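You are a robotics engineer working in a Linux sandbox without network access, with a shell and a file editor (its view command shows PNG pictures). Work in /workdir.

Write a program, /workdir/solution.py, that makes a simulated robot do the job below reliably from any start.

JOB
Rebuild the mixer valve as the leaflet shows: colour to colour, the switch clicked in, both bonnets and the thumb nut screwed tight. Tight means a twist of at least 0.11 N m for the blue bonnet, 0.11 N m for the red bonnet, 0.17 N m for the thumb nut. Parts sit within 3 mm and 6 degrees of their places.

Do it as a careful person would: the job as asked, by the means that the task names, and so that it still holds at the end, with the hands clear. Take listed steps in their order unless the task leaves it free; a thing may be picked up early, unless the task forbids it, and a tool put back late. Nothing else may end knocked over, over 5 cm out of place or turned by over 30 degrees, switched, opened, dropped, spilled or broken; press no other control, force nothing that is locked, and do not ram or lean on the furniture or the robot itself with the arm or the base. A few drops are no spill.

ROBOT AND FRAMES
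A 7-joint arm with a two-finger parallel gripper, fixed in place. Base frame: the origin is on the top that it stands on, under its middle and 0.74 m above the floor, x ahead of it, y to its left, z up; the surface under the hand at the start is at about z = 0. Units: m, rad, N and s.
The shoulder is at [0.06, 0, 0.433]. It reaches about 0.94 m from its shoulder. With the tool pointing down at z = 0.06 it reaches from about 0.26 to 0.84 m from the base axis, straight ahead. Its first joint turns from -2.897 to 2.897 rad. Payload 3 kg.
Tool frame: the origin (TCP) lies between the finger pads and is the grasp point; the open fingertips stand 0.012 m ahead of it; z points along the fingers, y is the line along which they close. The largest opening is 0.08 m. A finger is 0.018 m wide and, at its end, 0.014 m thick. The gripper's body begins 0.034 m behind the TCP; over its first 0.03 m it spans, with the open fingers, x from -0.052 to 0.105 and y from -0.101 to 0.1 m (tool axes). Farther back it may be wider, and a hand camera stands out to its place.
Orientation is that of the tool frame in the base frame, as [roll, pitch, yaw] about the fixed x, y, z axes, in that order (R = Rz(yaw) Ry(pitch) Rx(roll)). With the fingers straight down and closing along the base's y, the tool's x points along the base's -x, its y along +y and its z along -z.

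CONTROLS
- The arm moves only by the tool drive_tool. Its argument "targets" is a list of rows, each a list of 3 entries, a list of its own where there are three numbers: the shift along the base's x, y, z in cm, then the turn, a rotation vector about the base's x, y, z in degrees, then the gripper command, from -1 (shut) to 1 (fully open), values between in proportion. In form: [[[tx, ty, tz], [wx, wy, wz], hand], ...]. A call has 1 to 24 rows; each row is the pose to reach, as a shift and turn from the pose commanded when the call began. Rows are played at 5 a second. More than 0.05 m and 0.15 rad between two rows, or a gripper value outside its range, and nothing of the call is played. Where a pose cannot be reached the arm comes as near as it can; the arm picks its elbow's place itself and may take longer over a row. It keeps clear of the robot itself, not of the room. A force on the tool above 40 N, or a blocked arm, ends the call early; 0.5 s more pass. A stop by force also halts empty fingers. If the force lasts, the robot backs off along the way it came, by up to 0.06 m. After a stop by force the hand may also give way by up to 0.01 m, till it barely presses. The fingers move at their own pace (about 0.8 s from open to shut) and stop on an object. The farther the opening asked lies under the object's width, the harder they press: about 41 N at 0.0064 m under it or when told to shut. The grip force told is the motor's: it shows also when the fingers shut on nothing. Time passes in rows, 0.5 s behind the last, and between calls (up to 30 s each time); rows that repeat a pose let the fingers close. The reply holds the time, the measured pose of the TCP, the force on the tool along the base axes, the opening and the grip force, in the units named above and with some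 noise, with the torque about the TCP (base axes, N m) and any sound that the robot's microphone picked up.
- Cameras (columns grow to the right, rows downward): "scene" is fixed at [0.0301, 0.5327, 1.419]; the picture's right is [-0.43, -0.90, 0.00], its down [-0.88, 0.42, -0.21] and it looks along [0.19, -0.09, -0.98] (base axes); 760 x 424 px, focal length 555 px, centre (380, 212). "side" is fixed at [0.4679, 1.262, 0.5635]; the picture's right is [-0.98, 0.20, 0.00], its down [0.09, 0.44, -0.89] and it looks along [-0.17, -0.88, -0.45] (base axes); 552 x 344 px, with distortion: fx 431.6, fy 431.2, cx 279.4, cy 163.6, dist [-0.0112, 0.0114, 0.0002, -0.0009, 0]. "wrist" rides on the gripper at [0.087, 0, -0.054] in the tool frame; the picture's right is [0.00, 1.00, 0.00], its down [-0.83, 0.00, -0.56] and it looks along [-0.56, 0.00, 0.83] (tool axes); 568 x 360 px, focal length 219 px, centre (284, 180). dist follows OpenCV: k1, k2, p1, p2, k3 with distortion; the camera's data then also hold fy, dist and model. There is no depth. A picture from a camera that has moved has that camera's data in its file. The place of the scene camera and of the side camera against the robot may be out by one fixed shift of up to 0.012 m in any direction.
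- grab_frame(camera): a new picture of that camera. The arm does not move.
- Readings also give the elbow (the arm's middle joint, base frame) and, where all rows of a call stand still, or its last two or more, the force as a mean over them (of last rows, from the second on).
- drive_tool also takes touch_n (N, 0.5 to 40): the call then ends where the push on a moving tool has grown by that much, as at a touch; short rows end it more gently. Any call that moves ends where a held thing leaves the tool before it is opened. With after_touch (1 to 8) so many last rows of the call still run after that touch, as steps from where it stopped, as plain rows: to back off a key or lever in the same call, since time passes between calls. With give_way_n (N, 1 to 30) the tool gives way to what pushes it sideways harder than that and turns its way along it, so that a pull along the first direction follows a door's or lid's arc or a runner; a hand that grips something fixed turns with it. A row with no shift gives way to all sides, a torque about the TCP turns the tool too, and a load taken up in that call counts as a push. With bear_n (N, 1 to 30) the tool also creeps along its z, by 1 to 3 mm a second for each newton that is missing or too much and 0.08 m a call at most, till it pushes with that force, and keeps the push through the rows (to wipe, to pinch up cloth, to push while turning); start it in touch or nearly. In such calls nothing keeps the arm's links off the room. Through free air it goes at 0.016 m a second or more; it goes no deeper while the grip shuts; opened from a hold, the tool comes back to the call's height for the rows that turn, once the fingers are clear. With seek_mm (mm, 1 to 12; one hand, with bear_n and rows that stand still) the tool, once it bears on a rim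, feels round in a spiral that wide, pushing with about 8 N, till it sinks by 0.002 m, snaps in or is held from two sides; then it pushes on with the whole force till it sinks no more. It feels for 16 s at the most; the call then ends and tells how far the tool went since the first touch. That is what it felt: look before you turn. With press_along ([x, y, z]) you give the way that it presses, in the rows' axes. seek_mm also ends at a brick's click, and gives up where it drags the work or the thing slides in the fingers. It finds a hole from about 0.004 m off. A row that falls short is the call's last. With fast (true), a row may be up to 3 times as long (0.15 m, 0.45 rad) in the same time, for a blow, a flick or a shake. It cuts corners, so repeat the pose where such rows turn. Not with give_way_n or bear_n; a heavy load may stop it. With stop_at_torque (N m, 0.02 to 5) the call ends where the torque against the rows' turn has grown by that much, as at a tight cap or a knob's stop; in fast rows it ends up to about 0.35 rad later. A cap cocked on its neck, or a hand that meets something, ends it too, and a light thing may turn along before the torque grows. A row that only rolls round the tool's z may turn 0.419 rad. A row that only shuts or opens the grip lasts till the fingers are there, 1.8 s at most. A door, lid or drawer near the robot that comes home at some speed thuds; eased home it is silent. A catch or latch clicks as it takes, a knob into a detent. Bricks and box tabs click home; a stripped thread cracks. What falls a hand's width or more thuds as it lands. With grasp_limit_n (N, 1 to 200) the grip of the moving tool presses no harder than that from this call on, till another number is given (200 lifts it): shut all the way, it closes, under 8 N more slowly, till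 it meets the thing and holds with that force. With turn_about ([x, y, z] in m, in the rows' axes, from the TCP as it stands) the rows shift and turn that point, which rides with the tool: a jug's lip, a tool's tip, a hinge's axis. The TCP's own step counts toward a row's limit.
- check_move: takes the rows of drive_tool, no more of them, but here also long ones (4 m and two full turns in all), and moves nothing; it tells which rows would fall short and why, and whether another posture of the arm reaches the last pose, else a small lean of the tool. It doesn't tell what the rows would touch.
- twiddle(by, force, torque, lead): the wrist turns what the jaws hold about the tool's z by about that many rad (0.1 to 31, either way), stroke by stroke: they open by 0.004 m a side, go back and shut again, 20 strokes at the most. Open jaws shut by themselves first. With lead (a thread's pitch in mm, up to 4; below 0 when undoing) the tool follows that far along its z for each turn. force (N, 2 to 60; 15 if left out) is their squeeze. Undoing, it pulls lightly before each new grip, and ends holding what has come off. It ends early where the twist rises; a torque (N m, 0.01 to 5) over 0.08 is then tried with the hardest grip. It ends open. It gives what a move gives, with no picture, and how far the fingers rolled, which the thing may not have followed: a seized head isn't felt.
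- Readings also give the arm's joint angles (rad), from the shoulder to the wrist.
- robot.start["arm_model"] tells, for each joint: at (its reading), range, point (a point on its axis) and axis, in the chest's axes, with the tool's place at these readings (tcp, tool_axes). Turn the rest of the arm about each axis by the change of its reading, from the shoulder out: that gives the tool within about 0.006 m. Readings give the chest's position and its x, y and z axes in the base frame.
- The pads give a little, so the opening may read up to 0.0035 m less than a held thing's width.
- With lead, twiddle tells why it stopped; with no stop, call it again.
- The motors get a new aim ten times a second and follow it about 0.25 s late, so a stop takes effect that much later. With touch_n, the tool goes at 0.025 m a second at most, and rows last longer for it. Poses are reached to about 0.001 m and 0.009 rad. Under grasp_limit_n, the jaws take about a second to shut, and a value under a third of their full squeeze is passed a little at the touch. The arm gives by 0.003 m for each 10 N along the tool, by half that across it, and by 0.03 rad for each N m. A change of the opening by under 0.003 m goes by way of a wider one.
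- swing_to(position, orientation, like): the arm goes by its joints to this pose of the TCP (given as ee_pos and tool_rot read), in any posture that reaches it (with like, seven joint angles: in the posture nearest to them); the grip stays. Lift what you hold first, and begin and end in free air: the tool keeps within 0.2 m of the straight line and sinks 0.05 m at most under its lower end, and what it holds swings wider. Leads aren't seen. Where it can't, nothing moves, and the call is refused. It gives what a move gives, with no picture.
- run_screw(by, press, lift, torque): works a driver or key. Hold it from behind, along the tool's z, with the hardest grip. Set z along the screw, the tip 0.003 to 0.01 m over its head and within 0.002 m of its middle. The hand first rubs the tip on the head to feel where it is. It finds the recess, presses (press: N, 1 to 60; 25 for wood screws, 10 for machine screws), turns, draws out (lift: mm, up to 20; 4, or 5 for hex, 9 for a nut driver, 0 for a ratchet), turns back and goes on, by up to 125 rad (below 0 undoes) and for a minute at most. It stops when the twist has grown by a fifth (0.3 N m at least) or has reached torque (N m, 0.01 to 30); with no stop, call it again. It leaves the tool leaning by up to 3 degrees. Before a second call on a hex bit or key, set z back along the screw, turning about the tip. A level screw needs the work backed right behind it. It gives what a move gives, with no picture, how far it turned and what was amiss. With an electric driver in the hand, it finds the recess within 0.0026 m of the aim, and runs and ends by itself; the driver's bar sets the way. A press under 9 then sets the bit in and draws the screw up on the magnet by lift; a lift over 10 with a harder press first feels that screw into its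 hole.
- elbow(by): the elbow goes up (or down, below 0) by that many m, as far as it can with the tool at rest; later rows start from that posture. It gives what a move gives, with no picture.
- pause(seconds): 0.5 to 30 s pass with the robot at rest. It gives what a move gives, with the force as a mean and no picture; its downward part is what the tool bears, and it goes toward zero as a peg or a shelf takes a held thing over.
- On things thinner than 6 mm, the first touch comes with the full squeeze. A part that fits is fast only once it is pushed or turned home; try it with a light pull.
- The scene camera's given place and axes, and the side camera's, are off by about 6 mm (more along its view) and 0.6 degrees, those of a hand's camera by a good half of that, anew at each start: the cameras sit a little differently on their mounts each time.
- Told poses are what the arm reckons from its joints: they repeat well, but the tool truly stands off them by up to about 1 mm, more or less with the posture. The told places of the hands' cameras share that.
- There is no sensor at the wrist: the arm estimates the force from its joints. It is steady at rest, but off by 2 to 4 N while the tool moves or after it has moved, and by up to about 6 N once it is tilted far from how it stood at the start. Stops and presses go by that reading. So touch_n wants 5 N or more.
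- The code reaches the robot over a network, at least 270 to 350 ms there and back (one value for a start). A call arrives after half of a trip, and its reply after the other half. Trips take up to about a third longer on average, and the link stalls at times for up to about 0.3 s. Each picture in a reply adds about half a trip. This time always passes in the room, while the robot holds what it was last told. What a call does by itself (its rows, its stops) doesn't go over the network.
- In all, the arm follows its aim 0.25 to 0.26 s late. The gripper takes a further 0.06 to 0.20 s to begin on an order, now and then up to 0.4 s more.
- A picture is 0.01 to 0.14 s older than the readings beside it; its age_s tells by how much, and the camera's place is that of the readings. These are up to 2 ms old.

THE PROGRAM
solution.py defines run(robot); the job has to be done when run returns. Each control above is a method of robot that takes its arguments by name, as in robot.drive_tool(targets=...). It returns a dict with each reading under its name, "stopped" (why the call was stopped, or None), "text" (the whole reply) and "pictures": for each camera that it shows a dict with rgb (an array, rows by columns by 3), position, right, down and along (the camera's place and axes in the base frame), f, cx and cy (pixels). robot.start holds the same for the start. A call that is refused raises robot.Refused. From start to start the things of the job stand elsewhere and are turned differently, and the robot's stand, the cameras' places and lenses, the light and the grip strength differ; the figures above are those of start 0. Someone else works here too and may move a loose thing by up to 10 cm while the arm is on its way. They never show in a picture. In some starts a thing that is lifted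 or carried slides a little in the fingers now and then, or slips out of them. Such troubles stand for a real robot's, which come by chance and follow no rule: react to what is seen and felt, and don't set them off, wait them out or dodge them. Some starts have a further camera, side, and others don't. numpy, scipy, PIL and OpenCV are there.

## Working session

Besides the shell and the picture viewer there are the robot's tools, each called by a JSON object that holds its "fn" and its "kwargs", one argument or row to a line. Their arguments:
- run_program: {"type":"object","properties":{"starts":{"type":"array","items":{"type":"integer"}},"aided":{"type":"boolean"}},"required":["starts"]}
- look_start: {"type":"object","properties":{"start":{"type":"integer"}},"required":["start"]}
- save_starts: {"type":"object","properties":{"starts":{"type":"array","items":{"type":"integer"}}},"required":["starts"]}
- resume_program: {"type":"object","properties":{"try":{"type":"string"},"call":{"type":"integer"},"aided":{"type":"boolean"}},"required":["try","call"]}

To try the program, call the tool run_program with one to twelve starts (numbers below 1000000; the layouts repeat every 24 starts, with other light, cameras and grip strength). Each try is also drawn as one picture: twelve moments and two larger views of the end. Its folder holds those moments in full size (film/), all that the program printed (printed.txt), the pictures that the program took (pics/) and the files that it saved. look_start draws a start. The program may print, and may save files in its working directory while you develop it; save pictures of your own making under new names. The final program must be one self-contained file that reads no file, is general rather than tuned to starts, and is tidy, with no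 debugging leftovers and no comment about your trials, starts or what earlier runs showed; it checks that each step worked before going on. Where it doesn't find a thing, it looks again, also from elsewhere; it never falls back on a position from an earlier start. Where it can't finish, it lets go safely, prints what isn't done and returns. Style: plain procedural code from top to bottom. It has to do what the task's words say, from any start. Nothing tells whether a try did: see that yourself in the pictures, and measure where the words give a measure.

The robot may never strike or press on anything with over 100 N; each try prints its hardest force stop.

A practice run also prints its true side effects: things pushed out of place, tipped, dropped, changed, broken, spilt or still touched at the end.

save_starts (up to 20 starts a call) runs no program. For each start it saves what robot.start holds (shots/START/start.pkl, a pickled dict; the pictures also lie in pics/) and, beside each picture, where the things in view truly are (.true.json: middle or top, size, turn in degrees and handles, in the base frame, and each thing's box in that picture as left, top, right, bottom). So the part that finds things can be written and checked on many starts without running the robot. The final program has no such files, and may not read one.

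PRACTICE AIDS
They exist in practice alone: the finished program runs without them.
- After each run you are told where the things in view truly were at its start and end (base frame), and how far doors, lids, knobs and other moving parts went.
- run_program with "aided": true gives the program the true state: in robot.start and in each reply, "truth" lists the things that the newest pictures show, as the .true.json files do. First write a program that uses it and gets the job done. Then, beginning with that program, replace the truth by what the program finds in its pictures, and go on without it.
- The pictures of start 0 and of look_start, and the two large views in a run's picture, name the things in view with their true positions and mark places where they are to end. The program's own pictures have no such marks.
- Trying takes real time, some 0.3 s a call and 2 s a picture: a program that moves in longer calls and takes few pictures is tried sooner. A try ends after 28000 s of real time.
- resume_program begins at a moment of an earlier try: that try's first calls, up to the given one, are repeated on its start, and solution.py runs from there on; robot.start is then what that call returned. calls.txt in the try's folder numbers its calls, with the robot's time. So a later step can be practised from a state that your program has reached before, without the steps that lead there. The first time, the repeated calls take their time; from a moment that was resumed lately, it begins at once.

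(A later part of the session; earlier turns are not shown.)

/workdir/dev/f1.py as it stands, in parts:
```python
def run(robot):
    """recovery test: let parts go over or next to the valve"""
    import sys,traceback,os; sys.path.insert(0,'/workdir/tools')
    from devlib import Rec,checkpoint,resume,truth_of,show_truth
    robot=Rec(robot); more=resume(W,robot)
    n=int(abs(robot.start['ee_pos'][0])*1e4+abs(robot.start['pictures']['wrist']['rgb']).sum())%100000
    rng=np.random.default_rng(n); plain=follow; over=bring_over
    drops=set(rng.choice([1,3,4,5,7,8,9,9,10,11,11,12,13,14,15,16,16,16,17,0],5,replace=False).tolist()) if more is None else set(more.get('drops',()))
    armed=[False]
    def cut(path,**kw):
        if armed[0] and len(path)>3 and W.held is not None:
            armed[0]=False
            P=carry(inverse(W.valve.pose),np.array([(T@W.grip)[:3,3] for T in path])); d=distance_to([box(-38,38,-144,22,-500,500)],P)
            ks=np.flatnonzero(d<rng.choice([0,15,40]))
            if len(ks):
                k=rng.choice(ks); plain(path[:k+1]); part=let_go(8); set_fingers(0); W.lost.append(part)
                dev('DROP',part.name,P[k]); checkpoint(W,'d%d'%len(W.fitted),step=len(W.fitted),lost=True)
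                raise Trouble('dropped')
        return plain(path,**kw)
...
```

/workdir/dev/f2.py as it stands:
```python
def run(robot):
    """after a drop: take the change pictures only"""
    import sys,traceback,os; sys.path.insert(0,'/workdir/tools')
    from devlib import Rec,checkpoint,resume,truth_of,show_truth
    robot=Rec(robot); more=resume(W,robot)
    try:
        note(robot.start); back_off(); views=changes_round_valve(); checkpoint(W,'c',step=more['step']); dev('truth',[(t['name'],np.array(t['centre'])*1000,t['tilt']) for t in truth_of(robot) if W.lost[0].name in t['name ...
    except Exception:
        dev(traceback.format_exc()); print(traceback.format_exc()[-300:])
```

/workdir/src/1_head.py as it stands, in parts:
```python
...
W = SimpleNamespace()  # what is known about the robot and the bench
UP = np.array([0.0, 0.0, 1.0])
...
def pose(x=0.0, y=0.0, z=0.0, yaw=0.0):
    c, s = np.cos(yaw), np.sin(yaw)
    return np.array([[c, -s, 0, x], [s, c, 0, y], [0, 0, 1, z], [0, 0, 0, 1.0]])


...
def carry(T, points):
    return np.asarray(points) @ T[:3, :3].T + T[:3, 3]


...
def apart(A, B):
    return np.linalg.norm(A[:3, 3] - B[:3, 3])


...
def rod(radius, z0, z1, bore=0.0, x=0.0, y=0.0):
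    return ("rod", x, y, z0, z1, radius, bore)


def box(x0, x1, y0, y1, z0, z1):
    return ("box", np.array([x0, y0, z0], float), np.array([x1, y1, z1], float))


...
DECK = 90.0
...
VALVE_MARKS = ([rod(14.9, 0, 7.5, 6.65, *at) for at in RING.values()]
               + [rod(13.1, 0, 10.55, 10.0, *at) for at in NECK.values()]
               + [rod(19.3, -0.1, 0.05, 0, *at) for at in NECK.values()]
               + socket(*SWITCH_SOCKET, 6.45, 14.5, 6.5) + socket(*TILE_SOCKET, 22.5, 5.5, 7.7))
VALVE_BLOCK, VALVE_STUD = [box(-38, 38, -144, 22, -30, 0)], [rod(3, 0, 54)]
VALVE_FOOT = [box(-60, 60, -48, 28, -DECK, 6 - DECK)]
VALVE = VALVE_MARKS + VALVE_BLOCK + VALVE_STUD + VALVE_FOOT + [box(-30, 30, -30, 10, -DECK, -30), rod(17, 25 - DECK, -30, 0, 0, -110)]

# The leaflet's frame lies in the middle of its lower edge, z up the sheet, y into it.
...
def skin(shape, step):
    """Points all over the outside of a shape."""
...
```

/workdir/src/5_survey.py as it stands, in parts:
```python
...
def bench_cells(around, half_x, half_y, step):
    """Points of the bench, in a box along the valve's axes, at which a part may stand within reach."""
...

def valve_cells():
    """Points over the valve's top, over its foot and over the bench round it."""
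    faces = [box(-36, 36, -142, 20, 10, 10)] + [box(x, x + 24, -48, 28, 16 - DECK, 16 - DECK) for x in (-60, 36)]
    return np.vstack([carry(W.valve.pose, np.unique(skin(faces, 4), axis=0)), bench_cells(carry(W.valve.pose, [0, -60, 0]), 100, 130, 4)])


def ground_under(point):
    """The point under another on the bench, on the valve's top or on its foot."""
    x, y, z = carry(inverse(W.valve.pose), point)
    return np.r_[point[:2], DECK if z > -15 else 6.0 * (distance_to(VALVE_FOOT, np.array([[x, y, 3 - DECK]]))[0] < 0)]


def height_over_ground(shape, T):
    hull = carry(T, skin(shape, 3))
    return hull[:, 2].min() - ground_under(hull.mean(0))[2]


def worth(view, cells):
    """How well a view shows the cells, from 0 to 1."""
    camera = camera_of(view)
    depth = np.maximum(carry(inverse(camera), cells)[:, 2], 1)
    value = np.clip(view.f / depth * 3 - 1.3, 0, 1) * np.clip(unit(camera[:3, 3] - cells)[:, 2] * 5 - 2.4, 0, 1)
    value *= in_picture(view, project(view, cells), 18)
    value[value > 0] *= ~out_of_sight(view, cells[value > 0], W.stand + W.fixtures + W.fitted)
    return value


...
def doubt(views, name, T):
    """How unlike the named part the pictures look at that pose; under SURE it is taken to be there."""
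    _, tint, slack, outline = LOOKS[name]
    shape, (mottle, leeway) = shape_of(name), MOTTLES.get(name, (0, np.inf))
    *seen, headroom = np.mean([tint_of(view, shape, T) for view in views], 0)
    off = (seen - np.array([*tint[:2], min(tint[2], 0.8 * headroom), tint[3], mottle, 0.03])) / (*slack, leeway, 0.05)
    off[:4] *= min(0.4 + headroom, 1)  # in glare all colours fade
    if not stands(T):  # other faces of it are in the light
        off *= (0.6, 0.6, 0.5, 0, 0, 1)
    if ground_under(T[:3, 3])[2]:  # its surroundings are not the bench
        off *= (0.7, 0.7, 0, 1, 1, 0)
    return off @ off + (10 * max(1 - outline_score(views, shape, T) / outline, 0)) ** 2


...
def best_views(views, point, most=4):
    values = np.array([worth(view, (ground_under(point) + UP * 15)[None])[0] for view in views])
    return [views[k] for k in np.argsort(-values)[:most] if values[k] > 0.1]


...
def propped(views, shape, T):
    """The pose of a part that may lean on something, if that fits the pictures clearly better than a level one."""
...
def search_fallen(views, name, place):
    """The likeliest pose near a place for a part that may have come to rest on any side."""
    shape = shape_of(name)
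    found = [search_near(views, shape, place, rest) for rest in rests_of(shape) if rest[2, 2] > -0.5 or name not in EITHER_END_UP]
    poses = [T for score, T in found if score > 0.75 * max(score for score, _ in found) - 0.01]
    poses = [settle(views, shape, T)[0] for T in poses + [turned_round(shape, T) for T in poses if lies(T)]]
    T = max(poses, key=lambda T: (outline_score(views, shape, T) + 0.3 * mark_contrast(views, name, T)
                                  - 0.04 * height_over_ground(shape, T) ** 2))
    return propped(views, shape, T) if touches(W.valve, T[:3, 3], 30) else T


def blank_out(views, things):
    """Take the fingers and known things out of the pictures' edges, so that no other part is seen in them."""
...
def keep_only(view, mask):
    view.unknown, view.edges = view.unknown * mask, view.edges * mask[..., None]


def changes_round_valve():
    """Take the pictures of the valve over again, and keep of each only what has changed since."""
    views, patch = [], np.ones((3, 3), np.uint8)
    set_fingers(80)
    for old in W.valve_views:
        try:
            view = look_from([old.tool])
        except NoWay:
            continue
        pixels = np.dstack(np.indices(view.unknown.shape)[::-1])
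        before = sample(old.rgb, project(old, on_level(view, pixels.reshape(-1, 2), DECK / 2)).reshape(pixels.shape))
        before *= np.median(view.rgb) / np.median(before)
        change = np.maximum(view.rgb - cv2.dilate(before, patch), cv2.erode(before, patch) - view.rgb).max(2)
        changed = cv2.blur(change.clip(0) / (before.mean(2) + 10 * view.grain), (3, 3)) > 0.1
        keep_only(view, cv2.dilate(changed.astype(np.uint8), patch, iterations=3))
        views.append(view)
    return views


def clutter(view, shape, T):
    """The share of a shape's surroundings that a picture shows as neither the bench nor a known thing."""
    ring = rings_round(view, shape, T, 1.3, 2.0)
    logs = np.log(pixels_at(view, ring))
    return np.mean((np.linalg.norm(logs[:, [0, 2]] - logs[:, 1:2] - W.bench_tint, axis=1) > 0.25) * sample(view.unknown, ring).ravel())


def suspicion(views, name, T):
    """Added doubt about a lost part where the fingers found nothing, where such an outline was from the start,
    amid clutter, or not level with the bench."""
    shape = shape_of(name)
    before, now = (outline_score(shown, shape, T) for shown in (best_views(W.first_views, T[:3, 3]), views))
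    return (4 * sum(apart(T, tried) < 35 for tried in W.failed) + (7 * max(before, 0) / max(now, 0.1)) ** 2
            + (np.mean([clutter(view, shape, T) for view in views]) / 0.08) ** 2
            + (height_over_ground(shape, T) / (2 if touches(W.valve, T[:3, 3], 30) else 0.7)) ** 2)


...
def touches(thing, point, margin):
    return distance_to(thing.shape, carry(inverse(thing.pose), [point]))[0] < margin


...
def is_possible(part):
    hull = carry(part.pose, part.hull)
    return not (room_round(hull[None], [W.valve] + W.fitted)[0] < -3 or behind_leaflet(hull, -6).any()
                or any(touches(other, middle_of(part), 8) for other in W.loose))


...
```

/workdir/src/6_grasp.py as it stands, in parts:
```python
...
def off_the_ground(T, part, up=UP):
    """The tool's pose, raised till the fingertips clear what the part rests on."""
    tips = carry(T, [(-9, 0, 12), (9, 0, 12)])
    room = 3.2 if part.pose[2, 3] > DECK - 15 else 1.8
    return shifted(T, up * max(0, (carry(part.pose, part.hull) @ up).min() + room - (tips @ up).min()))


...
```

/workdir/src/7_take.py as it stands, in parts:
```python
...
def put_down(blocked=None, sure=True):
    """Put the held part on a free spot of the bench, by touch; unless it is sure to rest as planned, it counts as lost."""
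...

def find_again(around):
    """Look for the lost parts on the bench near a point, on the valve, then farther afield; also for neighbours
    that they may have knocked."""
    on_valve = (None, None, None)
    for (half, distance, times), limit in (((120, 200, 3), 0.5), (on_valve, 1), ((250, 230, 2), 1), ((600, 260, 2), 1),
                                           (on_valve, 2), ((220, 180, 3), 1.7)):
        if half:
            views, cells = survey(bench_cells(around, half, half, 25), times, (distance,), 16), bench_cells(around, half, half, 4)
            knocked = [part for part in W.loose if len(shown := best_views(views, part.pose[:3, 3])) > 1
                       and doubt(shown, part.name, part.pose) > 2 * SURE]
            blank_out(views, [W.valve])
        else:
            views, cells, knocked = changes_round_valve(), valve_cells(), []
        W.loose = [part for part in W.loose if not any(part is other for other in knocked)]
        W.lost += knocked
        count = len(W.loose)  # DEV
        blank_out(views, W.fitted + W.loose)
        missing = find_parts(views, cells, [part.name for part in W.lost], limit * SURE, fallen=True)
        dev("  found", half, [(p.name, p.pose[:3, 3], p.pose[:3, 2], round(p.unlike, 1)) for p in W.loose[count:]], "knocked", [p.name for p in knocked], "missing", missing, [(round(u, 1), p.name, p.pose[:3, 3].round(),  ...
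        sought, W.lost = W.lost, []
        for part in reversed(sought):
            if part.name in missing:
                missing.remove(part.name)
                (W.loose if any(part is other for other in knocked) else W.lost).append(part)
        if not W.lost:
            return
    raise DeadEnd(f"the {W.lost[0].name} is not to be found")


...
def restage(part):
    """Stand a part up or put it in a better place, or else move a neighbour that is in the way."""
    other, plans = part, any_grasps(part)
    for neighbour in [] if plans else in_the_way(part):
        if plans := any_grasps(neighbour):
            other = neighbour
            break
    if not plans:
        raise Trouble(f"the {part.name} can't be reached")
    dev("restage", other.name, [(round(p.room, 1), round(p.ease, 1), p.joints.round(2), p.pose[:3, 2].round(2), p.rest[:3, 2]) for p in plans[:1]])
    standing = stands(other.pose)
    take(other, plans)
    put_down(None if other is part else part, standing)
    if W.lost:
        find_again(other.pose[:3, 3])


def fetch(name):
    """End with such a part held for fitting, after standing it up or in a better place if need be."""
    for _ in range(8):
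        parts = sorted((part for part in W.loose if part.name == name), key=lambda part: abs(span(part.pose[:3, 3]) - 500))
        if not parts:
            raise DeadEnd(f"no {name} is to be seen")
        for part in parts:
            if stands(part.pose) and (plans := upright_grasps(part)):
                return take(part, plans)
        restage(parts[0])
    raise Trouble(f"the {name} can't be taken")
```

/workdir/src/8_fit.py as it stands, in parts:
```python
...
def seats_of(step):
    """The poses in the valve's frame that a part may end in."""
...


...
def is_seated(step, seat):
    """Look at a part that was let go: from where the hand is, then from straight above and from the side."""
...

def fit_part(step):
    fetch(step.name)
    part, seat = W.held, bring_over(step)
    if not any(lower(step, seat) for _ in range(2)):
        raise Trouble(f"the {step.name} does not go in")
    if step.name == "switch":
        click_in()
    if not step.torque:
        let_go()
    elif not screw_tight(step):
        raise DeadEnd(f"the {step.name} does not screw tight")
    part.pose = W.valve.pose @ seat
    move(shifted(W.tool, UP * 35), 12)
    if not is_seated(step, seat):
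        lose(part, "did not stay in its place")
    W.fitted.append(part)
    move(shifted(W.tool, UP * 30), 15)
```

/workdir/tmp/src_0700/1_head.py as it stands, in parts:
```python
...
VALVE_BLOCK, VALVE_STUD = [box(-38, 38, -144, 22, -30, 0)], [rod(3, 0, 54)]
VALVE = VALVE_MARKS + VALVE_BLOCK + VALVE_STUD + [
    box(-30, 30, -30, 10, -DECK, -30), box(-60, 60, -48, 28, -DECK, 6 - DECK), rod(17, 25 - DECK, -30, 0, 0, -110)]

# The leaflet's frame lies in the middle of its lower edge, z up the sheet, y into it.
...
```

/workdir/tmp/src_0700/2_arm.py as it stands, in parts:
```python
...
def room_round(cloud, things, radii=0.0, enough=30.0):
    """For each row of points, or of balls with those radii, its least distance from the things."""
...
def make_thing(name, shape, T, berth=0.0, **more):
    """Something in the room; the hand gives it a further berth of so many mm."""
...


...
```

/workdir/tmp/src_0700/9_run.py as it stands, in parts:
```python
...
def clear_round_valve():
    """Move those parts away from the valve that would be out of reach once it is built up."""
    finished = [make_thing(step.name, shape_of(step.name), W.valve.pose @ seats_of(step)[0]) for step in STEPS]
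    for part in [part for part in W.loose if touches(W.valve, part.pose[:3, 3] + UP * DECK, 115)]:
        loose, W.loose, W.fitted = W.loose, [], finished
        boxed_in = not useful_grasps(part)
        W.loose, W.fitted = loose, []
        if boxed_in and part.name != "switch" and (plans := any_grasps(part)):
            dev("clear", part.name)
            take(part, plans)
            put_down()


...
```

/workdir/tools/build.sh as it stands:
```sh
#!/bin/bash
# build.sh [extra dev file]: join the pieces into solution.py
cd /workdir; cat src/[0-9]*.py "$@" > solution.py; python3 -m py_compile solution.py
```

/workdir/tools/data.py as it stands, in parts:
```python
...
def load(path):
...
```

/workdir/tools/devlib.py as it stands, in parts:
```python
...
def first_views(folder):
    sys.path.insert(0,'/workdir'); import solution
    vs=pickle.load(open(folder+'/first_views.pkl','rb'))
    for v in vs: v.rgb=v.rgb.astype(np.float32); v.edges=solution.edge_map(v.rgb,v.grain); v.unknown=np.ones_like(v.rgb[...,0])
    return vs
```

View /workdir/tmp/a.png

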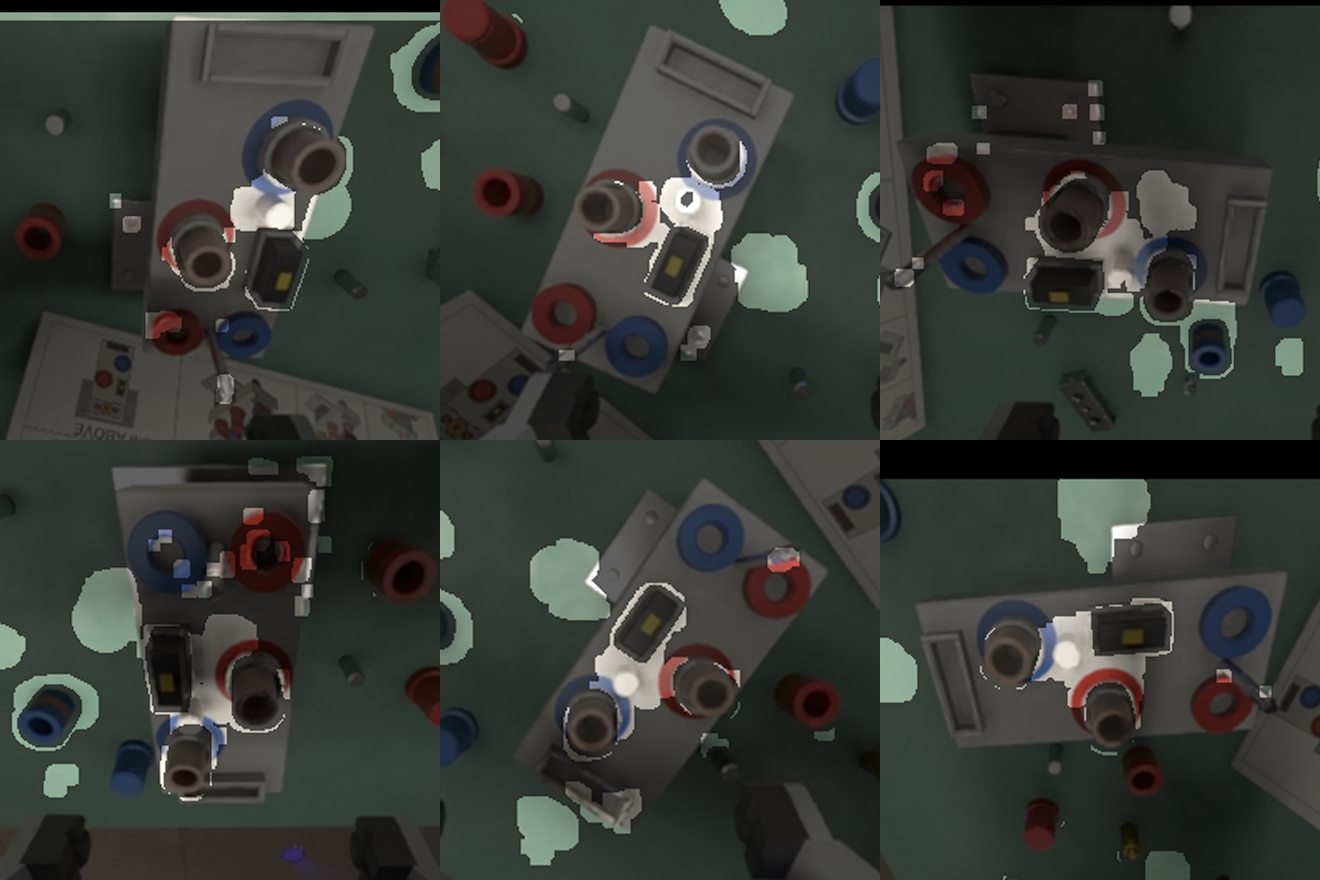

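```bash
cd /workdir; python3 - <<'EOF'
def sub(path,a,b):
    s=open(path).read(); assert s.count(a)==1,(path,a,s.count(a)); open(path,'w').write(s.replace(a,b))
sub('src/5_survey.py','''        keep_only(view, cv2.dilate(changed.astype(np.uint8), patch, iterations=3))
''','''        keep_only(view, cv2.dilate(changed.astype(np.uint8), patch, iterations=3) * cv2.erode(old.unknown, patch, iterations=2))
''')
sub('src/5_survey.py','''            + (np.mean([clutter(view, shape, T) for view in views]) / 0.08) ** 2
''','''            + (np.mean([clutter(view, shape, T) for view in views]) / 0.08) ** 2 * (ground_under(T[:3, 3])[2] == 0)
''')
sub('tools/devlib.py','''    return vs''','''    ck=pickle.load(open(folder+'/ck_s.pkl','rb')); keep=dict(vars(solution.W)); vars(solution.W).update(ck); solution.blank_out(vs,ck['loose']); vars(solution.W).update(keep)
    return vs''')
EOF
tools/build.sh dev/f2.py; python3 tmp/t48.py 036_start85 035_start85; echo /workdir/runs/035_start88/ck_d9.pkl > tmp/resume.txt
```

```text
[] 3.456432342529297
11.4 piston [-14.5 -76.1   8.2] [0. 0. 1.] 4 doubt 10.9 susp 0.6 outline 0.36 [ 0.29  0.12  0.24 -0.1   0.03  0.28  0.74]
20.6 piston [-53.6 -39.2 -78.1] [-0.01  1.    0.  ] 3 doubt 7.2 susp 13.4 outline 0.38 [0.27 0.15 0.78 0.   0.   0.06 0.88]
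83.1 piston [-38.4 -33.2   8.9] [0. 0. 1.] 4 doubt 82.8 susp 0.2 outline 0.09 [ 0.13 -0.01  0.03 -0.01  0.16  0.14  0.95]
96.7 piston [ 54.5 -46.8 -75. ] [0. 0. 1.] 3 doubt 87.1 susp 9.5 outline 0.05 [0.29 0.1  0.34 0.04 0.09 0.15 1.44]
98.6 piston [ 34.8 -45.9 -81.1] [0. 0. 1.] 2 doubt 86.0 susp 12.6 outline 0.10 [0.33 0.1  0.05 0.18 0.13 0.41 1.28]
true [(array([-14.9, -76.6,   8.9]), 0), (array([270.1, -88.2, -81.1]), 0)]
```

{"fn": "resume_program", "kwargs": {
  "try": "runs/035_start88",
  "call": 304,
  "aided": true
}}

```text
start 88: the program ran to its end; ended at 750 s after 16 calls; force stops 0; side effects: none; picture: runs/037_start88/film.png
truly, at the start (base frame, m): ceramic sleeve middle [0.637, 0.248, 0.015], turned 177.0 degrees; white piston middle [0.681, 0.171, 0.009], turned -165.0 degrees; flow spring middle [0.739, 0.375, 0.009], turned -169.0 degrees; steel core middle [0.715, 0.197, 0.015], turned 147.0 degrees; brass tube middle [0.84, 0.195, 0.019], turned -157.0 degrees; blue coil middle [0.582, 0.214, 0.016], turned 162.0 degrees; ceramic sleeve middle [0.375, 0.281, 0.015], turned 162.0 degrees; white piston middle [0.267, 0.297, 0.009], turned 163.0 degrees; flow spring middle [0.22, 0.17, 0.009], turned 144.0 degrees; steel core middle [0.332, 0.095, 0.015], turned -178.0 degrees; brass tube middle [0.166, 0.241, 0.019], turned 179.0 degrees; red coil middle [0.39, 0.156, 0.016], turned -178.0 degrees; steel yoke middle [0.748, 0.15, 0.009], turned -179.0 degrees; cola tile middle [0.231, 0.064, 0.014], turned 162.0 degrees; blue bonnet middle [0.568, 0.294, 0.02], turned -171.0 degrees; red bonnet middle [0.333, 0.229, 0.02], turned 151.0 degrees
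truly, at the end (base frame, m): ceramic sleeve middle [0.518, 0.222, 0.105], turned 177.0 degrees; flow spring middle [0.484, 0.18, 0.117], turned 160.0 degrees; steel core middle [0.465, 0.09, 0.008], turned 89.0 degrees; brass tube middle [0.84, 0.195, 0.019], turned -157.0 degrees; blue coil middle [0.411, 0.347, 0.016], turned -176.0 degrees; ceramic sleeve middle [0.483, 0.18, 0.105], turned 137.0 degrees; white piston middle [0.484, 0.179, 0.099], turned 96.0 degrees; flow spring middle [0.518, 0.222, 0.117], turned 118.0 degrees; steel core middle [0.332, 0.095, 0.015], turned -178.0 degrees; brass tube middle [0.166, 0.241, 0.019], turned 179.0 degrees; red coil middle [0.402, 0.237, 0.016], turned -178.0 degrees; steel yoke middle [0.748, 0.15, 0.009], turned -179.0 degrees; cola tile middle [0.231, 0.064, 0.014], turned 162.0 degrees; blue bonnet middle [0.517, 0.222, 0.113], turned -76.0 degrees; red bonnet middle [0.483, 0.18, 0.113], turned -84.0 degrees; thumb nut middle [0.88, 0.147, 0.007], turned 166.0 degrees
```

```bash
cd /workdir; cat runs/037_start88/dev.txt; python3 tmp/t48.py 037_start88 035_start88; echo /workdir/runs/035_start83/ck_d4.pkl > tmp/resume.txt
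```

```text
[320 750] truth [('steel core', array([465.,  90.,   8.]), 95), ('steel core', array([332.,  95.,  15.]), 0)]
['core'] 6.0116400718688965
47.9 core [ 44.8  16.9 -78.1] [-1.   -0.03  0.  ] 2 doubt 38.9 susp 9.0 outline 0.19 [ 0.31  0.11 -0.29  0.    0.    0.11  1.46]
75.2 core [ 53.4 -33.4 -78. ] [-0.01  1.    0.  ] 2 doubt 27.2 susp 47.9 outline 0.25 [0.31 0.12 0.35 0.   0.   0.13 1.52]
84.8 core [-19.1  10.5  15. ] [0. 0. 1.] 4 doubt 84.0 susp 0.8 outline 0.09 [0.16 0.34 0.08 0.08 0.2  0.46 0.91]
87.7 core [ 34.8  30.2 -78.2] [-0.99 -0.08 -0.06] 3 doubt 71.5 susp 16.2 outline 0.28 [ 0.28  0.12 -0.11  0.    0.    0.38  1.18]
111.8 core [ 10.4 -92.5   5.2] [0.01 1.   0.  ] 4 doubt 57.0 susp 54.7 outline 0.13 [0.31 0.1  0.45 0.   0.   0.63 1.01]
true [(array([ 34.4,  31.1, -81.2]), 95), (array([167.4,  25.9, -74.2]), 0)]
```

View /workdir/tmp/a.png

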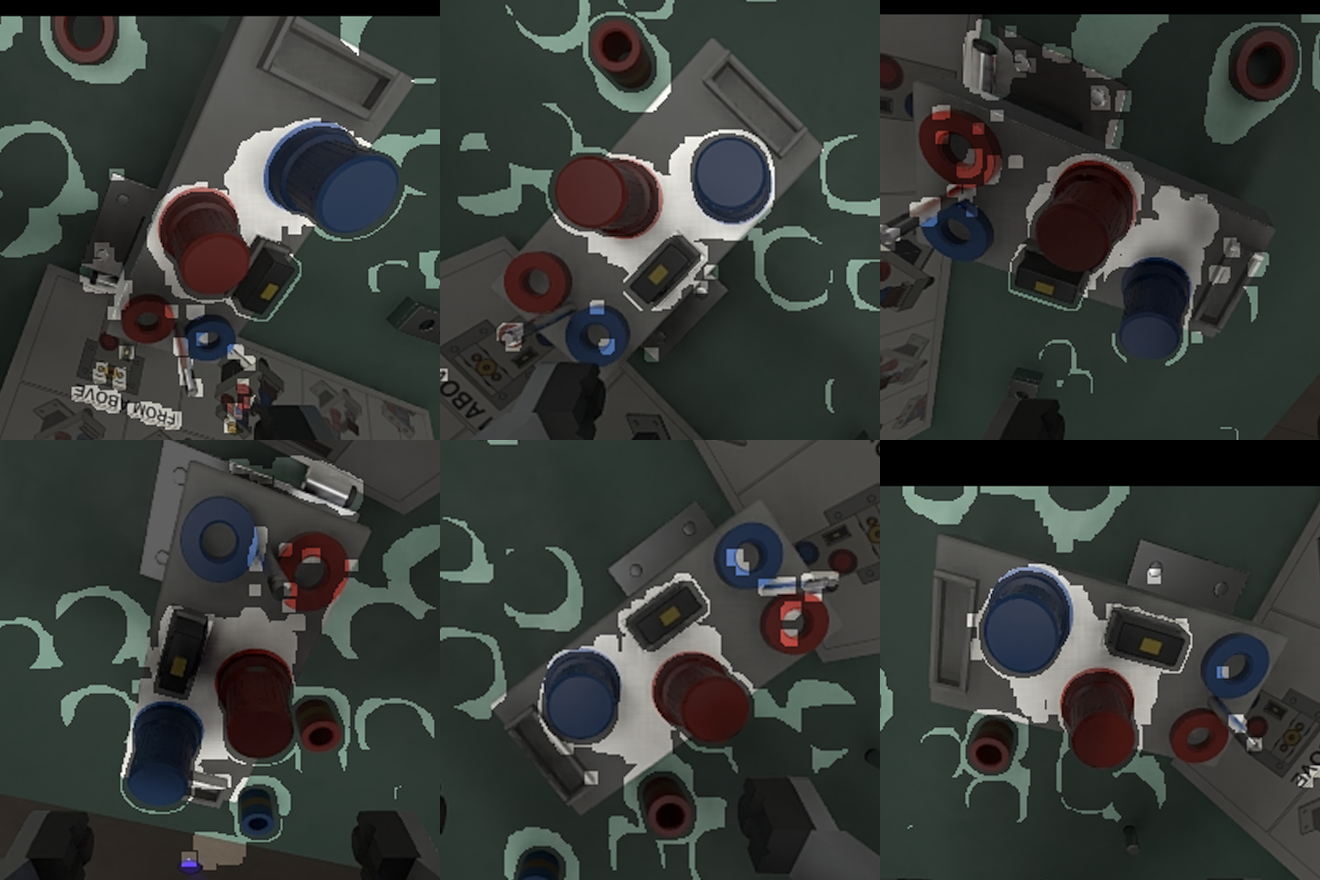

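{"fn": "resume_program", "kwargs": {
  "try": "runs/035_start83",
  "call": 292,
  "aided": true
}}

```text
start 83: the program ran to its end; ended at 681 s after 16 calls; force stops 0; side effects: none; picture: runs/038_start83/film.png
truly, at the start (base frame, m): ceramic sleeve middle [0.552, -0.138, 0.015], turned 97.0 degrees; white piston middle [0.615, -0.136, 0.009], turned 130.0 degrees; flow spring middle [0.608, -0.241, 0.009], turned 169.0 degrees; steel core middle [0.417, -0.29, 0.015], turned 144.0 degrees; brass tube middle [0.641, -0.318, 0.019], turned 157.0 degrees; blue coil middle [0.458, -0.18, 0.016], turned 133.0 degrees; ceramic sleeve middle [0.45, -0.048, 0.015], turned 131.0 degrees; white piston middle [0.394, 0.076, 0.009], turned 130.0 degrees; flow spring middle [0.236, 0.111, 0.009], turned 110.0 degrees; steel core middle [0.296, -0.074, 0.015], turned 128.0 degrees; brass tube middle [0.325, 0.158, 0.019], turned 140.0 degrees; red coil middle [0.253, -0.106, 0.016], turned 160.0 degrees; steel yoke middle [0.551, -0.391, 0.009], turned 111.0 degrees; cola tile middle [0.232, 0.058, 0.014], turned 112.0 degrees; blue bonnet middle [0.539, -0.254, 0.02], turned 124.0 degrees; red bonnet middle [0.347, -0.016, 0.02], turned 107.0 degrees
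truly, at the end (base frame, m):
```

```bash
cd /workdir; cat runs/038_start83/dev.txt; python3 tmp/t48.py 038_start83 035_start83; cat runs/038_start83/printed.txt | cut -c1-300
```

```text
[308 681] truth []
['piston'] 2.922079563140869
24.6 piston [  27.  -143.7    9.2] [0. 0. 1.] 4 doubt 24.5 susp 0.1 outline 0.27 [ 0.24  0.09  0.34 -0.03  0.05  0.04  0.97]
96.3 piston [-49.7 -43.1 -78.1] [ 0.7  -0.71  0.  ] 4 doubt 29.4 susp 67.0 outline 0.24 [0.25 0.15 0.58 0.   0.   0.18 0.95]
296.3 piston [ 51.  -42.6 -78. ] [-0.73  0.69  0.  ] 2 doubt 74.6 susp 221.6 outline 0.07 [0.35 0.12 0.29 0.   0.   0.18 1.34]
true []
```

View /workdir/tmp/a.png

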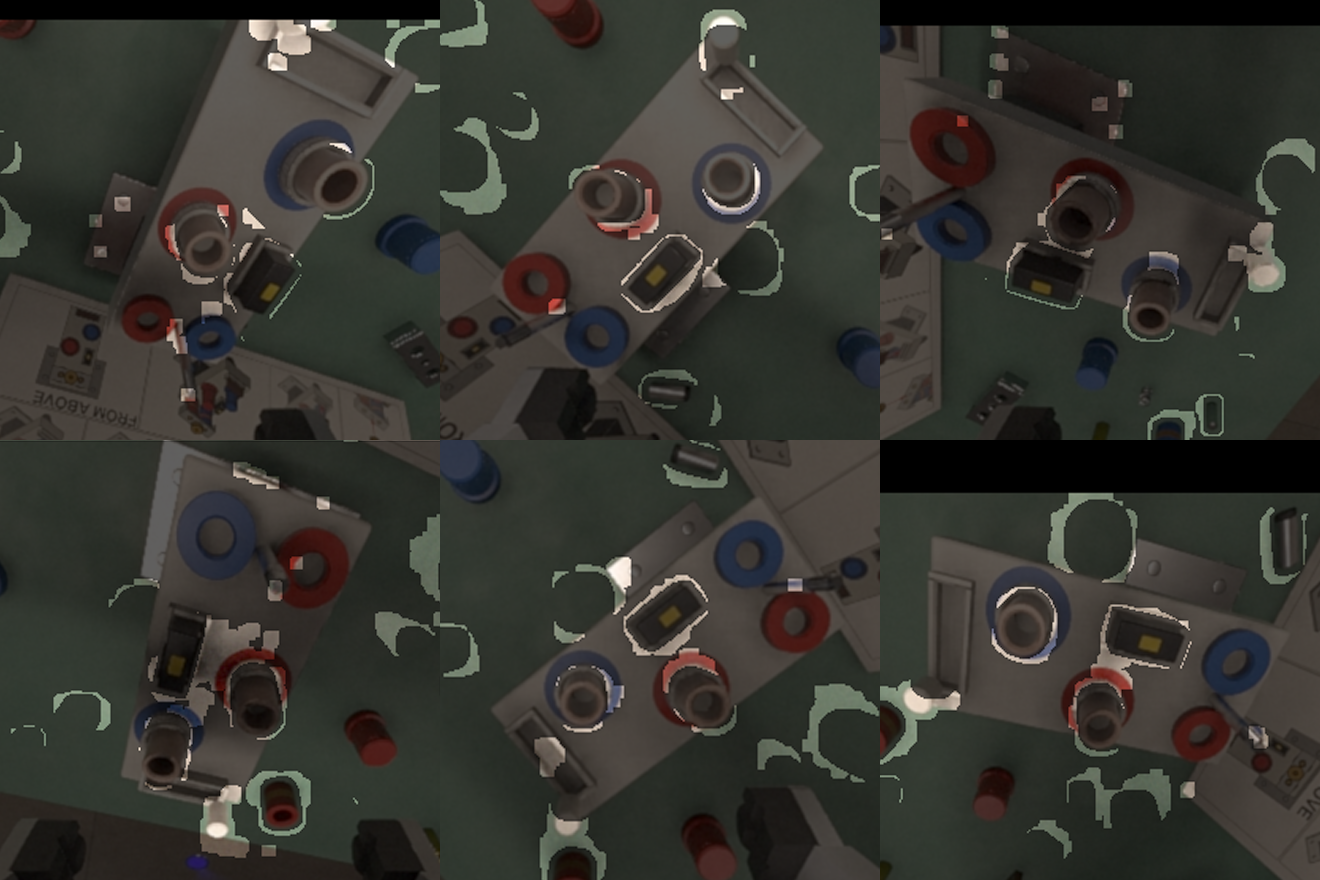

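```bash
cd /workdir; python3 - <<'EOF'
def sub(path,a,b):
    s=open(path).read(); assert s.count(a)==1,(path,a,s.count(a)); open(path,'w').write(s.replace(a,b))
sub('src/1_head.py','''VALVE_FOOT = [box(-60, 60, -48, 28, -DECK, 6 - DECK)]
VALVE = VALVE_MARKS + VALVE_BLOCK + VALVE_STUD + VALVE_FOOT + [box(-30, 30, -30, 10, -DECK, -30), rod(17, 25 - DECK, -30, 0, 0, -110)]
''','''VALVE = VALVE_MARKS + VALVE_BLOCK + VALVE_STUD + [
    box(-30, 30, -30, 10, -DECK, -30), box(-60, 60, -48, 28, -DECK, 6 - DECK), rod(17, 25 - DECK, -30, 0, 0, -110)]
''')
s=open('src/5_survey.py').read()
a=s.index('def valve_cells'); b=s.index('def worth')
s=s[:a]+'''def valve_cells():
    """Points over the valve's top and over the bench round it."""
    top = np.unique(skin([box(-38, 38, -144, 22, 10, 10)], 4), axis=0)
    return np.vstack([carry(W.valve.pose, top), bench_cells(carry(W.valve.pose, [0, -60, 0]), 100, 130, 4)])


def ground_under(point):
    """The height of what a part at that point rests on: the bench or the valve's top."""
    return DECK * (point[2] > DECK - 15)


def height_over_ground(shape, T):
    return carry(T, skin(shape, 3))[:, 2].min() - ground_under(T[:3, 3])


'''+s[b:]
open('src/5_survey.py','w').write(s)
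sub('src/5_survey.py','if ground_under(T[:3, 3])[2]:','if ground_under(T[:3, 3]):')
sub('src/5_survey.py','(ground_under(point) + UP * 15)[None]','np.array([[*point[:2], ground_under(point) + 15]])')
sub('src/5_survey.py','(ground_under(T[:3, 3])[2] == 0)','(not ground_under(T[:3, 3]))')
sub('src/5_survey.py',' * cv2.erode(old.unknown, patch, iterations=2))',')')
sub('src/6_grasp.py','3.2 if part.pose[2, 3] > DECK - 15 else 1.8','3.2 if ground_under(part.pose[:3, 3]) else 1.8')
sub('src/7_take.py','''def find_again(around):
    """Look for the lost parts on the bench near a point, on the valve, then farther afield; also for neighbours
    that they may have knocked."""
    on_valve = (None, None, None)
''','''def find_again():
    """Look for the lost parts on the bench near where they went, on the valve, then farther afield; also for
    neighbours that they may have knocked."""
    if not W.lost:
        return
    around, on_valve = W.lost[0].pose[:3, 3], (None, None, None)
''')
sub('src/7_take.py','''    put_down(None if other is part else part, standing)
    if W.lost:
        find_again(other.pose[:3, 3])
''','''    put_down(None if other is part else part, standing)
''')
sub('src/7_take.py','''    for _ in range(8):
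        parts = sorted(''','''    for _ in range(8):
        find_again()
        parts = sorted(''')
sub('src/9_run.py','''            if W.lost:
                find_again(W.lost[0].pose[:3, 3])
''','')
sub('src/9_run.py','''    finished = [make_thing(step''','''    find_again()
    finished = [make_thing(step''')
sub('src/8_fit.py','''def fit_part(step):
    fetch(step.name)
''','''def fell_into_place(step):
    """Whether a part that needs no push or turn was lost right over its place and is seen to sit there."""
    part, seat = W.lost[0], seats_of(step)[0]
    if part.name != step.name or step.torque or step.name == "switch":
        return False
    return np.linalg.norm((part.pose - W.valve.pose @ seat)[:2, 3]) < 12 and is_seated(step, seat)


def fit_part(step):
    if W.lost and fell_into_place(step):
        W.lost[0].pose = W.valve.pose @ seats_of(step)[0]
        return W.fitted.append(W.lost.pop(0))
    fetch(step.name)
''')
EOF
tools/build.sh dev/f2.py; for p in "036_start85 035_start85" "038_start83 035_start83" "037_start88 035_start88"; do python3 tmp/t48.py $p; done; head -30 tmp/t45.py; echo ....; head -30 tmp/t46.py
```

```text
[] 3.2606520652770996
5.3 piston [-14.5 -76.1   8.2] [0. 0. 1.] 4 doubt 4.9 susp 0.4 outline 0.42 [ 0.29  0.12  0.28 -0.1   0.03  0.27  0.75]
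9.9 piston [-53.6 -38.9 -84.1] [-0.02 -1.    0.  ] 3 doubt 1.6 susp 8.3 outline 0.58 [0.27 0.15 0.77 0.   0.   0.05 0.86]
100.7 piston [-22.6  20.2   6.3] [-0.9  -0.44  0.  ] 4 doubt 100.7 susp 0.0 outline 0.00 [0.18 0.09 0.24 0.   0.   0.11 1.04]
108.4 piston [ 50.5 -41.4 -83.9] [-0.99 -0.16  0.  ] 2 doubt 49.6 susp 58.8 outline 0.18 [0.34 0.11 0.47 0.   0.   0.15 1.56]
133.0 piston [ -6.1 -74.1   5.8] [-0.51 -0.86  0.  ] 4 doubt 53.3 susp 79.7 outline 0.14 [0.3  0.12 0.21 0.   0.   0.39 0.88]
true [(array([-14.9, -76.6,   8.9]), 0), (array([270.1, -88.2, -81.1]), 0)]
[] 2.9690239429473877
7.7 piston [  26.9 -143.6    9.2] [0. 0. 1.] 4 doubt 7.6 susp 0.1 outline 0.40 [ 0.24  0.1   0.35 -0.03  0.05  0.04  0.98]
56.5 piston [-16.  -78.1   6.1] [0.76 0.65 0.  ] 4 doubt 50.5 susp 6.0 outline 0.16 [0.25 0.2  0.18 0.   0.   0.36 0.96]
64.8 piston [  61.8 -172.2  -84.4] [0.96 0.27 0.  ] 4 doubt 59.9 susp 4.8 outline 0.12 [0.19 0.07 0.23 0.   0.   0.03 0.95]
101.7 piston [-48.6 -54.2 -84.4] [ 0.71 -0.71  0.  ] 4 doubt 55.5 susp 46.2 outline 0.21 [ 0.09  0.02 -0.3   0.    0.    0.16  0.97]
true []
['core'] 4.733230829238892
44.5 core [  -8.7 -136.     6.4] [1. 0. 0.] 4 doubt 25.4 susp 19.1 outline 0.25 [0.29 0.1  0.04 0.   0.   0.09 0.86]
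56.7 core [-8.1  3.5 15. ] [0. 0. 1.] 4 doubt 40.8 susp 15.9 outline 0.28 [ 0.12  0.4  -0.03 -0.01  0.38  0.35  0.9 ]
94.5 core [ 44.5 -42.  -83.2] [-1.   -0.01  0.  ] 2 doubt 40.3 susp 54.1 outline 0.20 [0.32 0.11 0.21 0.   0.   0.08 1.3 ]
111.6 core [ 10.4 -92.5   5.2] [0. 1. 0.] 4 doubt 56.7 susp 54.8 outline 0.13 [0.32 0.1  0.49 0.   0.   0.67 1.07]
138.7 core [ 8.7 16.7  5.8] [0.75 0.67 0.  ] 3 doubt 80.5 susp 58.3 outline 0.06 [0.33 0.09 0.5  0.   0.   0.47 1.14]
true [(array([ 34.4,  31.1, -81.2]), 95), (array([167.4,  25.9, -74.2]), 0)]
import sys; sys.path.insert(0,'/workdir/tools')
from data import *
import solution,resource,tracemalloc
solution.dev=lambda *a:None
state('033_start66','s'); print(resource.getrusage(0).ru_maxrss//1024)
tracemalloc.start()
def pk(tag,t): print(tag,tracemalloc.get_traced_memory()[1]>>20,'MB %.1fs'%(time.time()-t)); tracemalloc.reset_peak()
p=[q for q in W.loose if q.name=='red bonnet'][0]
t=time.time(); g=slanted_grasps(p); pk('slanted',t)
t=time.time(); c=bench_cells(carry(W.valve.pose,[0,-70,0]),560,380,4); pk('cells',t)
t=time.time(); plan_swings(g[0].joints); pk('swings',t)
import devlib; vs=devlib.first_views('runs/033_start66')
tracemalloc.reset_peak(); print(tracemalloc.get_traced_memory()[0]>>20)
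t=time.time(); open_bench(vs,bench_cells(carry(W.valve.pose,[0,-70,0]),480,350,15)); pk('open',t)
t=time.time(); spot_valve(vs[0],(400,0),750); pk('spot',t)
t=time.time(); spot_leaflet(vs[:2]); pk('leaflet',t)
t=time.time(); busy_places(vs,c,90); pk('busy',t)
....
import sys; sys.path.insert(0,'/workdir/tools')
from data import *
import solution,collections,os
log=[]; solution.dev=lambda *a:log.append(a)
R=collections.defaultdict(list); NEXT={1:3,2:4,3:5,4:6,5:7,6:8,9:11,10:12,11:13,12:14,14:15,15:16}
def darken(v,gain,noise):
    raw=v.raw.astype(np.float32)*gain+cv2.GaussianBlur(np.random.default_rng(0).normal(0,noise,v.raw.shape).astype(np.float32),(0,0),0.6)
    v.rgb=cv2.GaussianBlur(raw.clip(0,255),(0,0),0.5); v.grain=np.median(np.linalg.norm(v.rgb[:,2:]-v.rgb[:,:-2],axis=2))/2
for f in sorted(glob.glob('runs/03[34]*/dev.txt')):
    run=f.split('/')[1]; k=None; done=set()
    for l in open(f):
        if '== STEP' in l: k=int(l.split('STEP')[1].split()[0])
        if '  seat ' in l and k not in done and os.path.exists('runs/%s/ck_%d.pkl'%(run,k)):
            done.add(k); n=int(l[1:].split()[0])
            for dark in (0,1):
                state(run,str(k)); v=view(run,n)
                if dark: darken(v,0.5,4)
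                W.held=None
                for seat in seats_of(STEPS[k])[:1]: ok=shows_seated(v,STEPS[k],seat)
                R[kind_of(STEPS[k].name),'there',dark].append((float(log[-1][3].split()[1]),float(log[-2][2].split()[1]),log[-1][2][2]<4 and np.hypot(*log[-1][2][3:5])<15))
                if k in NEXT:
                    j=NEXT[k]; state(run,str(k+1)); shows_seated(v,STEPS[j],seats_of(STEPS[j])[0])
                    R[kind_of(STEPS[j].name),'absent',dark].append((float(log[-1][3].split()[1]),float(log[-2][2].split()[1]),log[-1][2][2]<4 and np.hypot(*log[-1][2][3:5])<15))
for k,v in sorted(R.items()):
    v=np.array(v); m=v[:,0]*v[:,2]; print('%-7s%-7s%d'%k,len(v),np.percentile(m,[0,5,50,95,100]),'ratio',np.percentile(m/v[:,1],[0,5,50,95,100]))
```

```bash
cd /workdir; python3 - <<'EOF'
def sub(path,a,b):
    s=open(path).read(); assert s.count(a)==1,(path,a,s.count(a)); open(path,'w').write(s.replace(a,b))
sub('src/5_survey.py','''    hull = carry(part.pose, part.hull)
    return not (room_round(hull[None], [W.valve] + W.fitted)[0] < -3 or''','''    hull, leeway = carry(part.pose, part.hull), 3 if ground_under(part.pose[:3, 3]) else 0.5
    return not (room_round(hull[None], [W.valve] + W.fitted)[0] < -leeway or''')
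sub('src/5_survey.py','return propped(views, shape, T) if touches(W.valve, T[:3, 3], 30) else T','return propped(views, shape, T) if ground_under(place) else T')
sub('src/5_survey.py','''    return (4 * sum(apart(T, tried) < 35 for tried in W.failed) + (7 * max(before, 0) / max(now, 0.1)) ** 2
            + (np.mean([clutter(view, shape, T) for view in views]) / 0.08) ** 2 * (not ground_under(T[:3, 3]))
            + (height_over_ground(shape, T) / (2 if touches(W.valve, T[:3, 3], 30) else 0.7)) ** 2)
''','''    more = 4 * sum(apart(T, tried) < 35 for tried in W.failed) + (7 * max(before, 0) / max(now, 0.1)) ** 2
    if ground_under(T[:3, 3]):  # on the valve it may rest on a ring or a socket
        return more + (height_over_ground(shape, T) / 3) ** 2
    return more + (np.mean([clutter(view, shape, T) for view in views]) / 0.08) ** 2 + (height_over_ground(shape, T) / 0.7) ** 2
''')
sub('src/7_take.py','(on_valve, 2), ((220, 180, 3), 1.7)):','(on_valve, 1.7), ((220, 180, 3), 1.7)):')
s=open('dev/f1.py').read()
s=s.replace("ks=np.flatnonzero(d<rng.choice([0,15,40]))","ks=np.flatnonzero((d<rng.choice([0,15,40]))&((np.linalg.norm((P-P[-1])[:,:2],axis=1)>8)|(rng.random()<0.15)))").replace(",5,replace",",4,replace")
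open('dev/f1.py','w').write(s)
EOF
tools/build.sh dev/f2.py; for p in "036_start85 035_start85" "038_start83 035_start83" "037_start88 035_start88"; do python3 tmp/t48.py $p | cut -c1-120; done; rm tmp/resume.txt; tools/build.sh dev/f1.py
```

```text
[] 2.9592974185943604
5.2 piston [-14.5 -76.1   8.2] [0. 0. 1.] 4 doubt 4.9 susp 0.4 outline 0.42 [ 0.29  0.12  0.28 -0.1   0.03  0.27  0.75]
100.7 piston [-22.6  20.2   6.3] [-0.9  -0.44  0.  ] 4 doubt 100.7 susp 0.0 outline 0.00 [0.18 0.09 0.24 0.   0.   0.11 
133.0 piston [ -6.1 -74.1   5.8] [-0.51 -0.86  0.  ] 4 doubt 53.3 susp 79.7 outline 0.14 [0.3  0.12 0.21 0.   0.   0.39 
true [(array([-14.9, -76.6,   8.9]), 0), (array([270.1, -88.2, -81.1]), 0)]
[] 2.69888973236084
7.6 piston [  26.9 -143.6    9.2] [0. 0. 1.] 4 doubt 7.6 susp 0.0 outline 0.40 [ 0.24  0.1   0.35 -0.03  0.05  0.04  0.9
56.5 piston [-16.  -78.1   6.1] [0.76 0.65 0.  ] 4 doubt 50.5 susp 6.0 outline 0.16 [0.25 0.2  0.18 0.   0.   0.36 0.96]
64.8 piston [  61.8 -172.2  -84.4] [0.96 0.27 0.  ] 4 doubt 59.9 susp 4.8 outline 0.12 [0.19 0.07 0.23 0.   0.   0.03 0.
101.7 piston [-48.6 -54.2 -84.4] [ 0.71 -0.71  0.  ] 4 doubt 55.5 susp 46.2 outline 0.21 [ 0.09  0.02 -0.3   0.    0.   
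true []
['core'] 4.305515289306641
44.5 core [  -8.7 -136.     6.4] [1. 0. 0.] 4 doubt 25.4 susp 19.1 outline 0.25 [0.29 0.1  0.04 0.   0.   0.09 0.86]
56.7 core [-8.1  3.5 15. ] [0. 0. 1.] 4 doubt 40.8 susp 15.8 outline 0.28 [ 0.12  0.4  -0.03 -0.01  0.38  0.35  0.9 ]
111.2 core [ 10.4 -92.5   5.2] [0. 1. 0.] 4 doubt 56.7 susp 54.5 outline 0.13 [0.32 0.1  0.49 0.   0.   0.67 1.07]
138.6 core [ 8.7 16.7  5.8] [0.75 0.67 0.  ] 3 doubt 80.5 susp 58.1 outline 0.06 [0.33 0.09 0.5  0.   0.   0.47 1.14]
true [(array([ 34.4,  31.1, -81.2]), 95), (array([167.4,  25.9, -74.2]), 0)]
```

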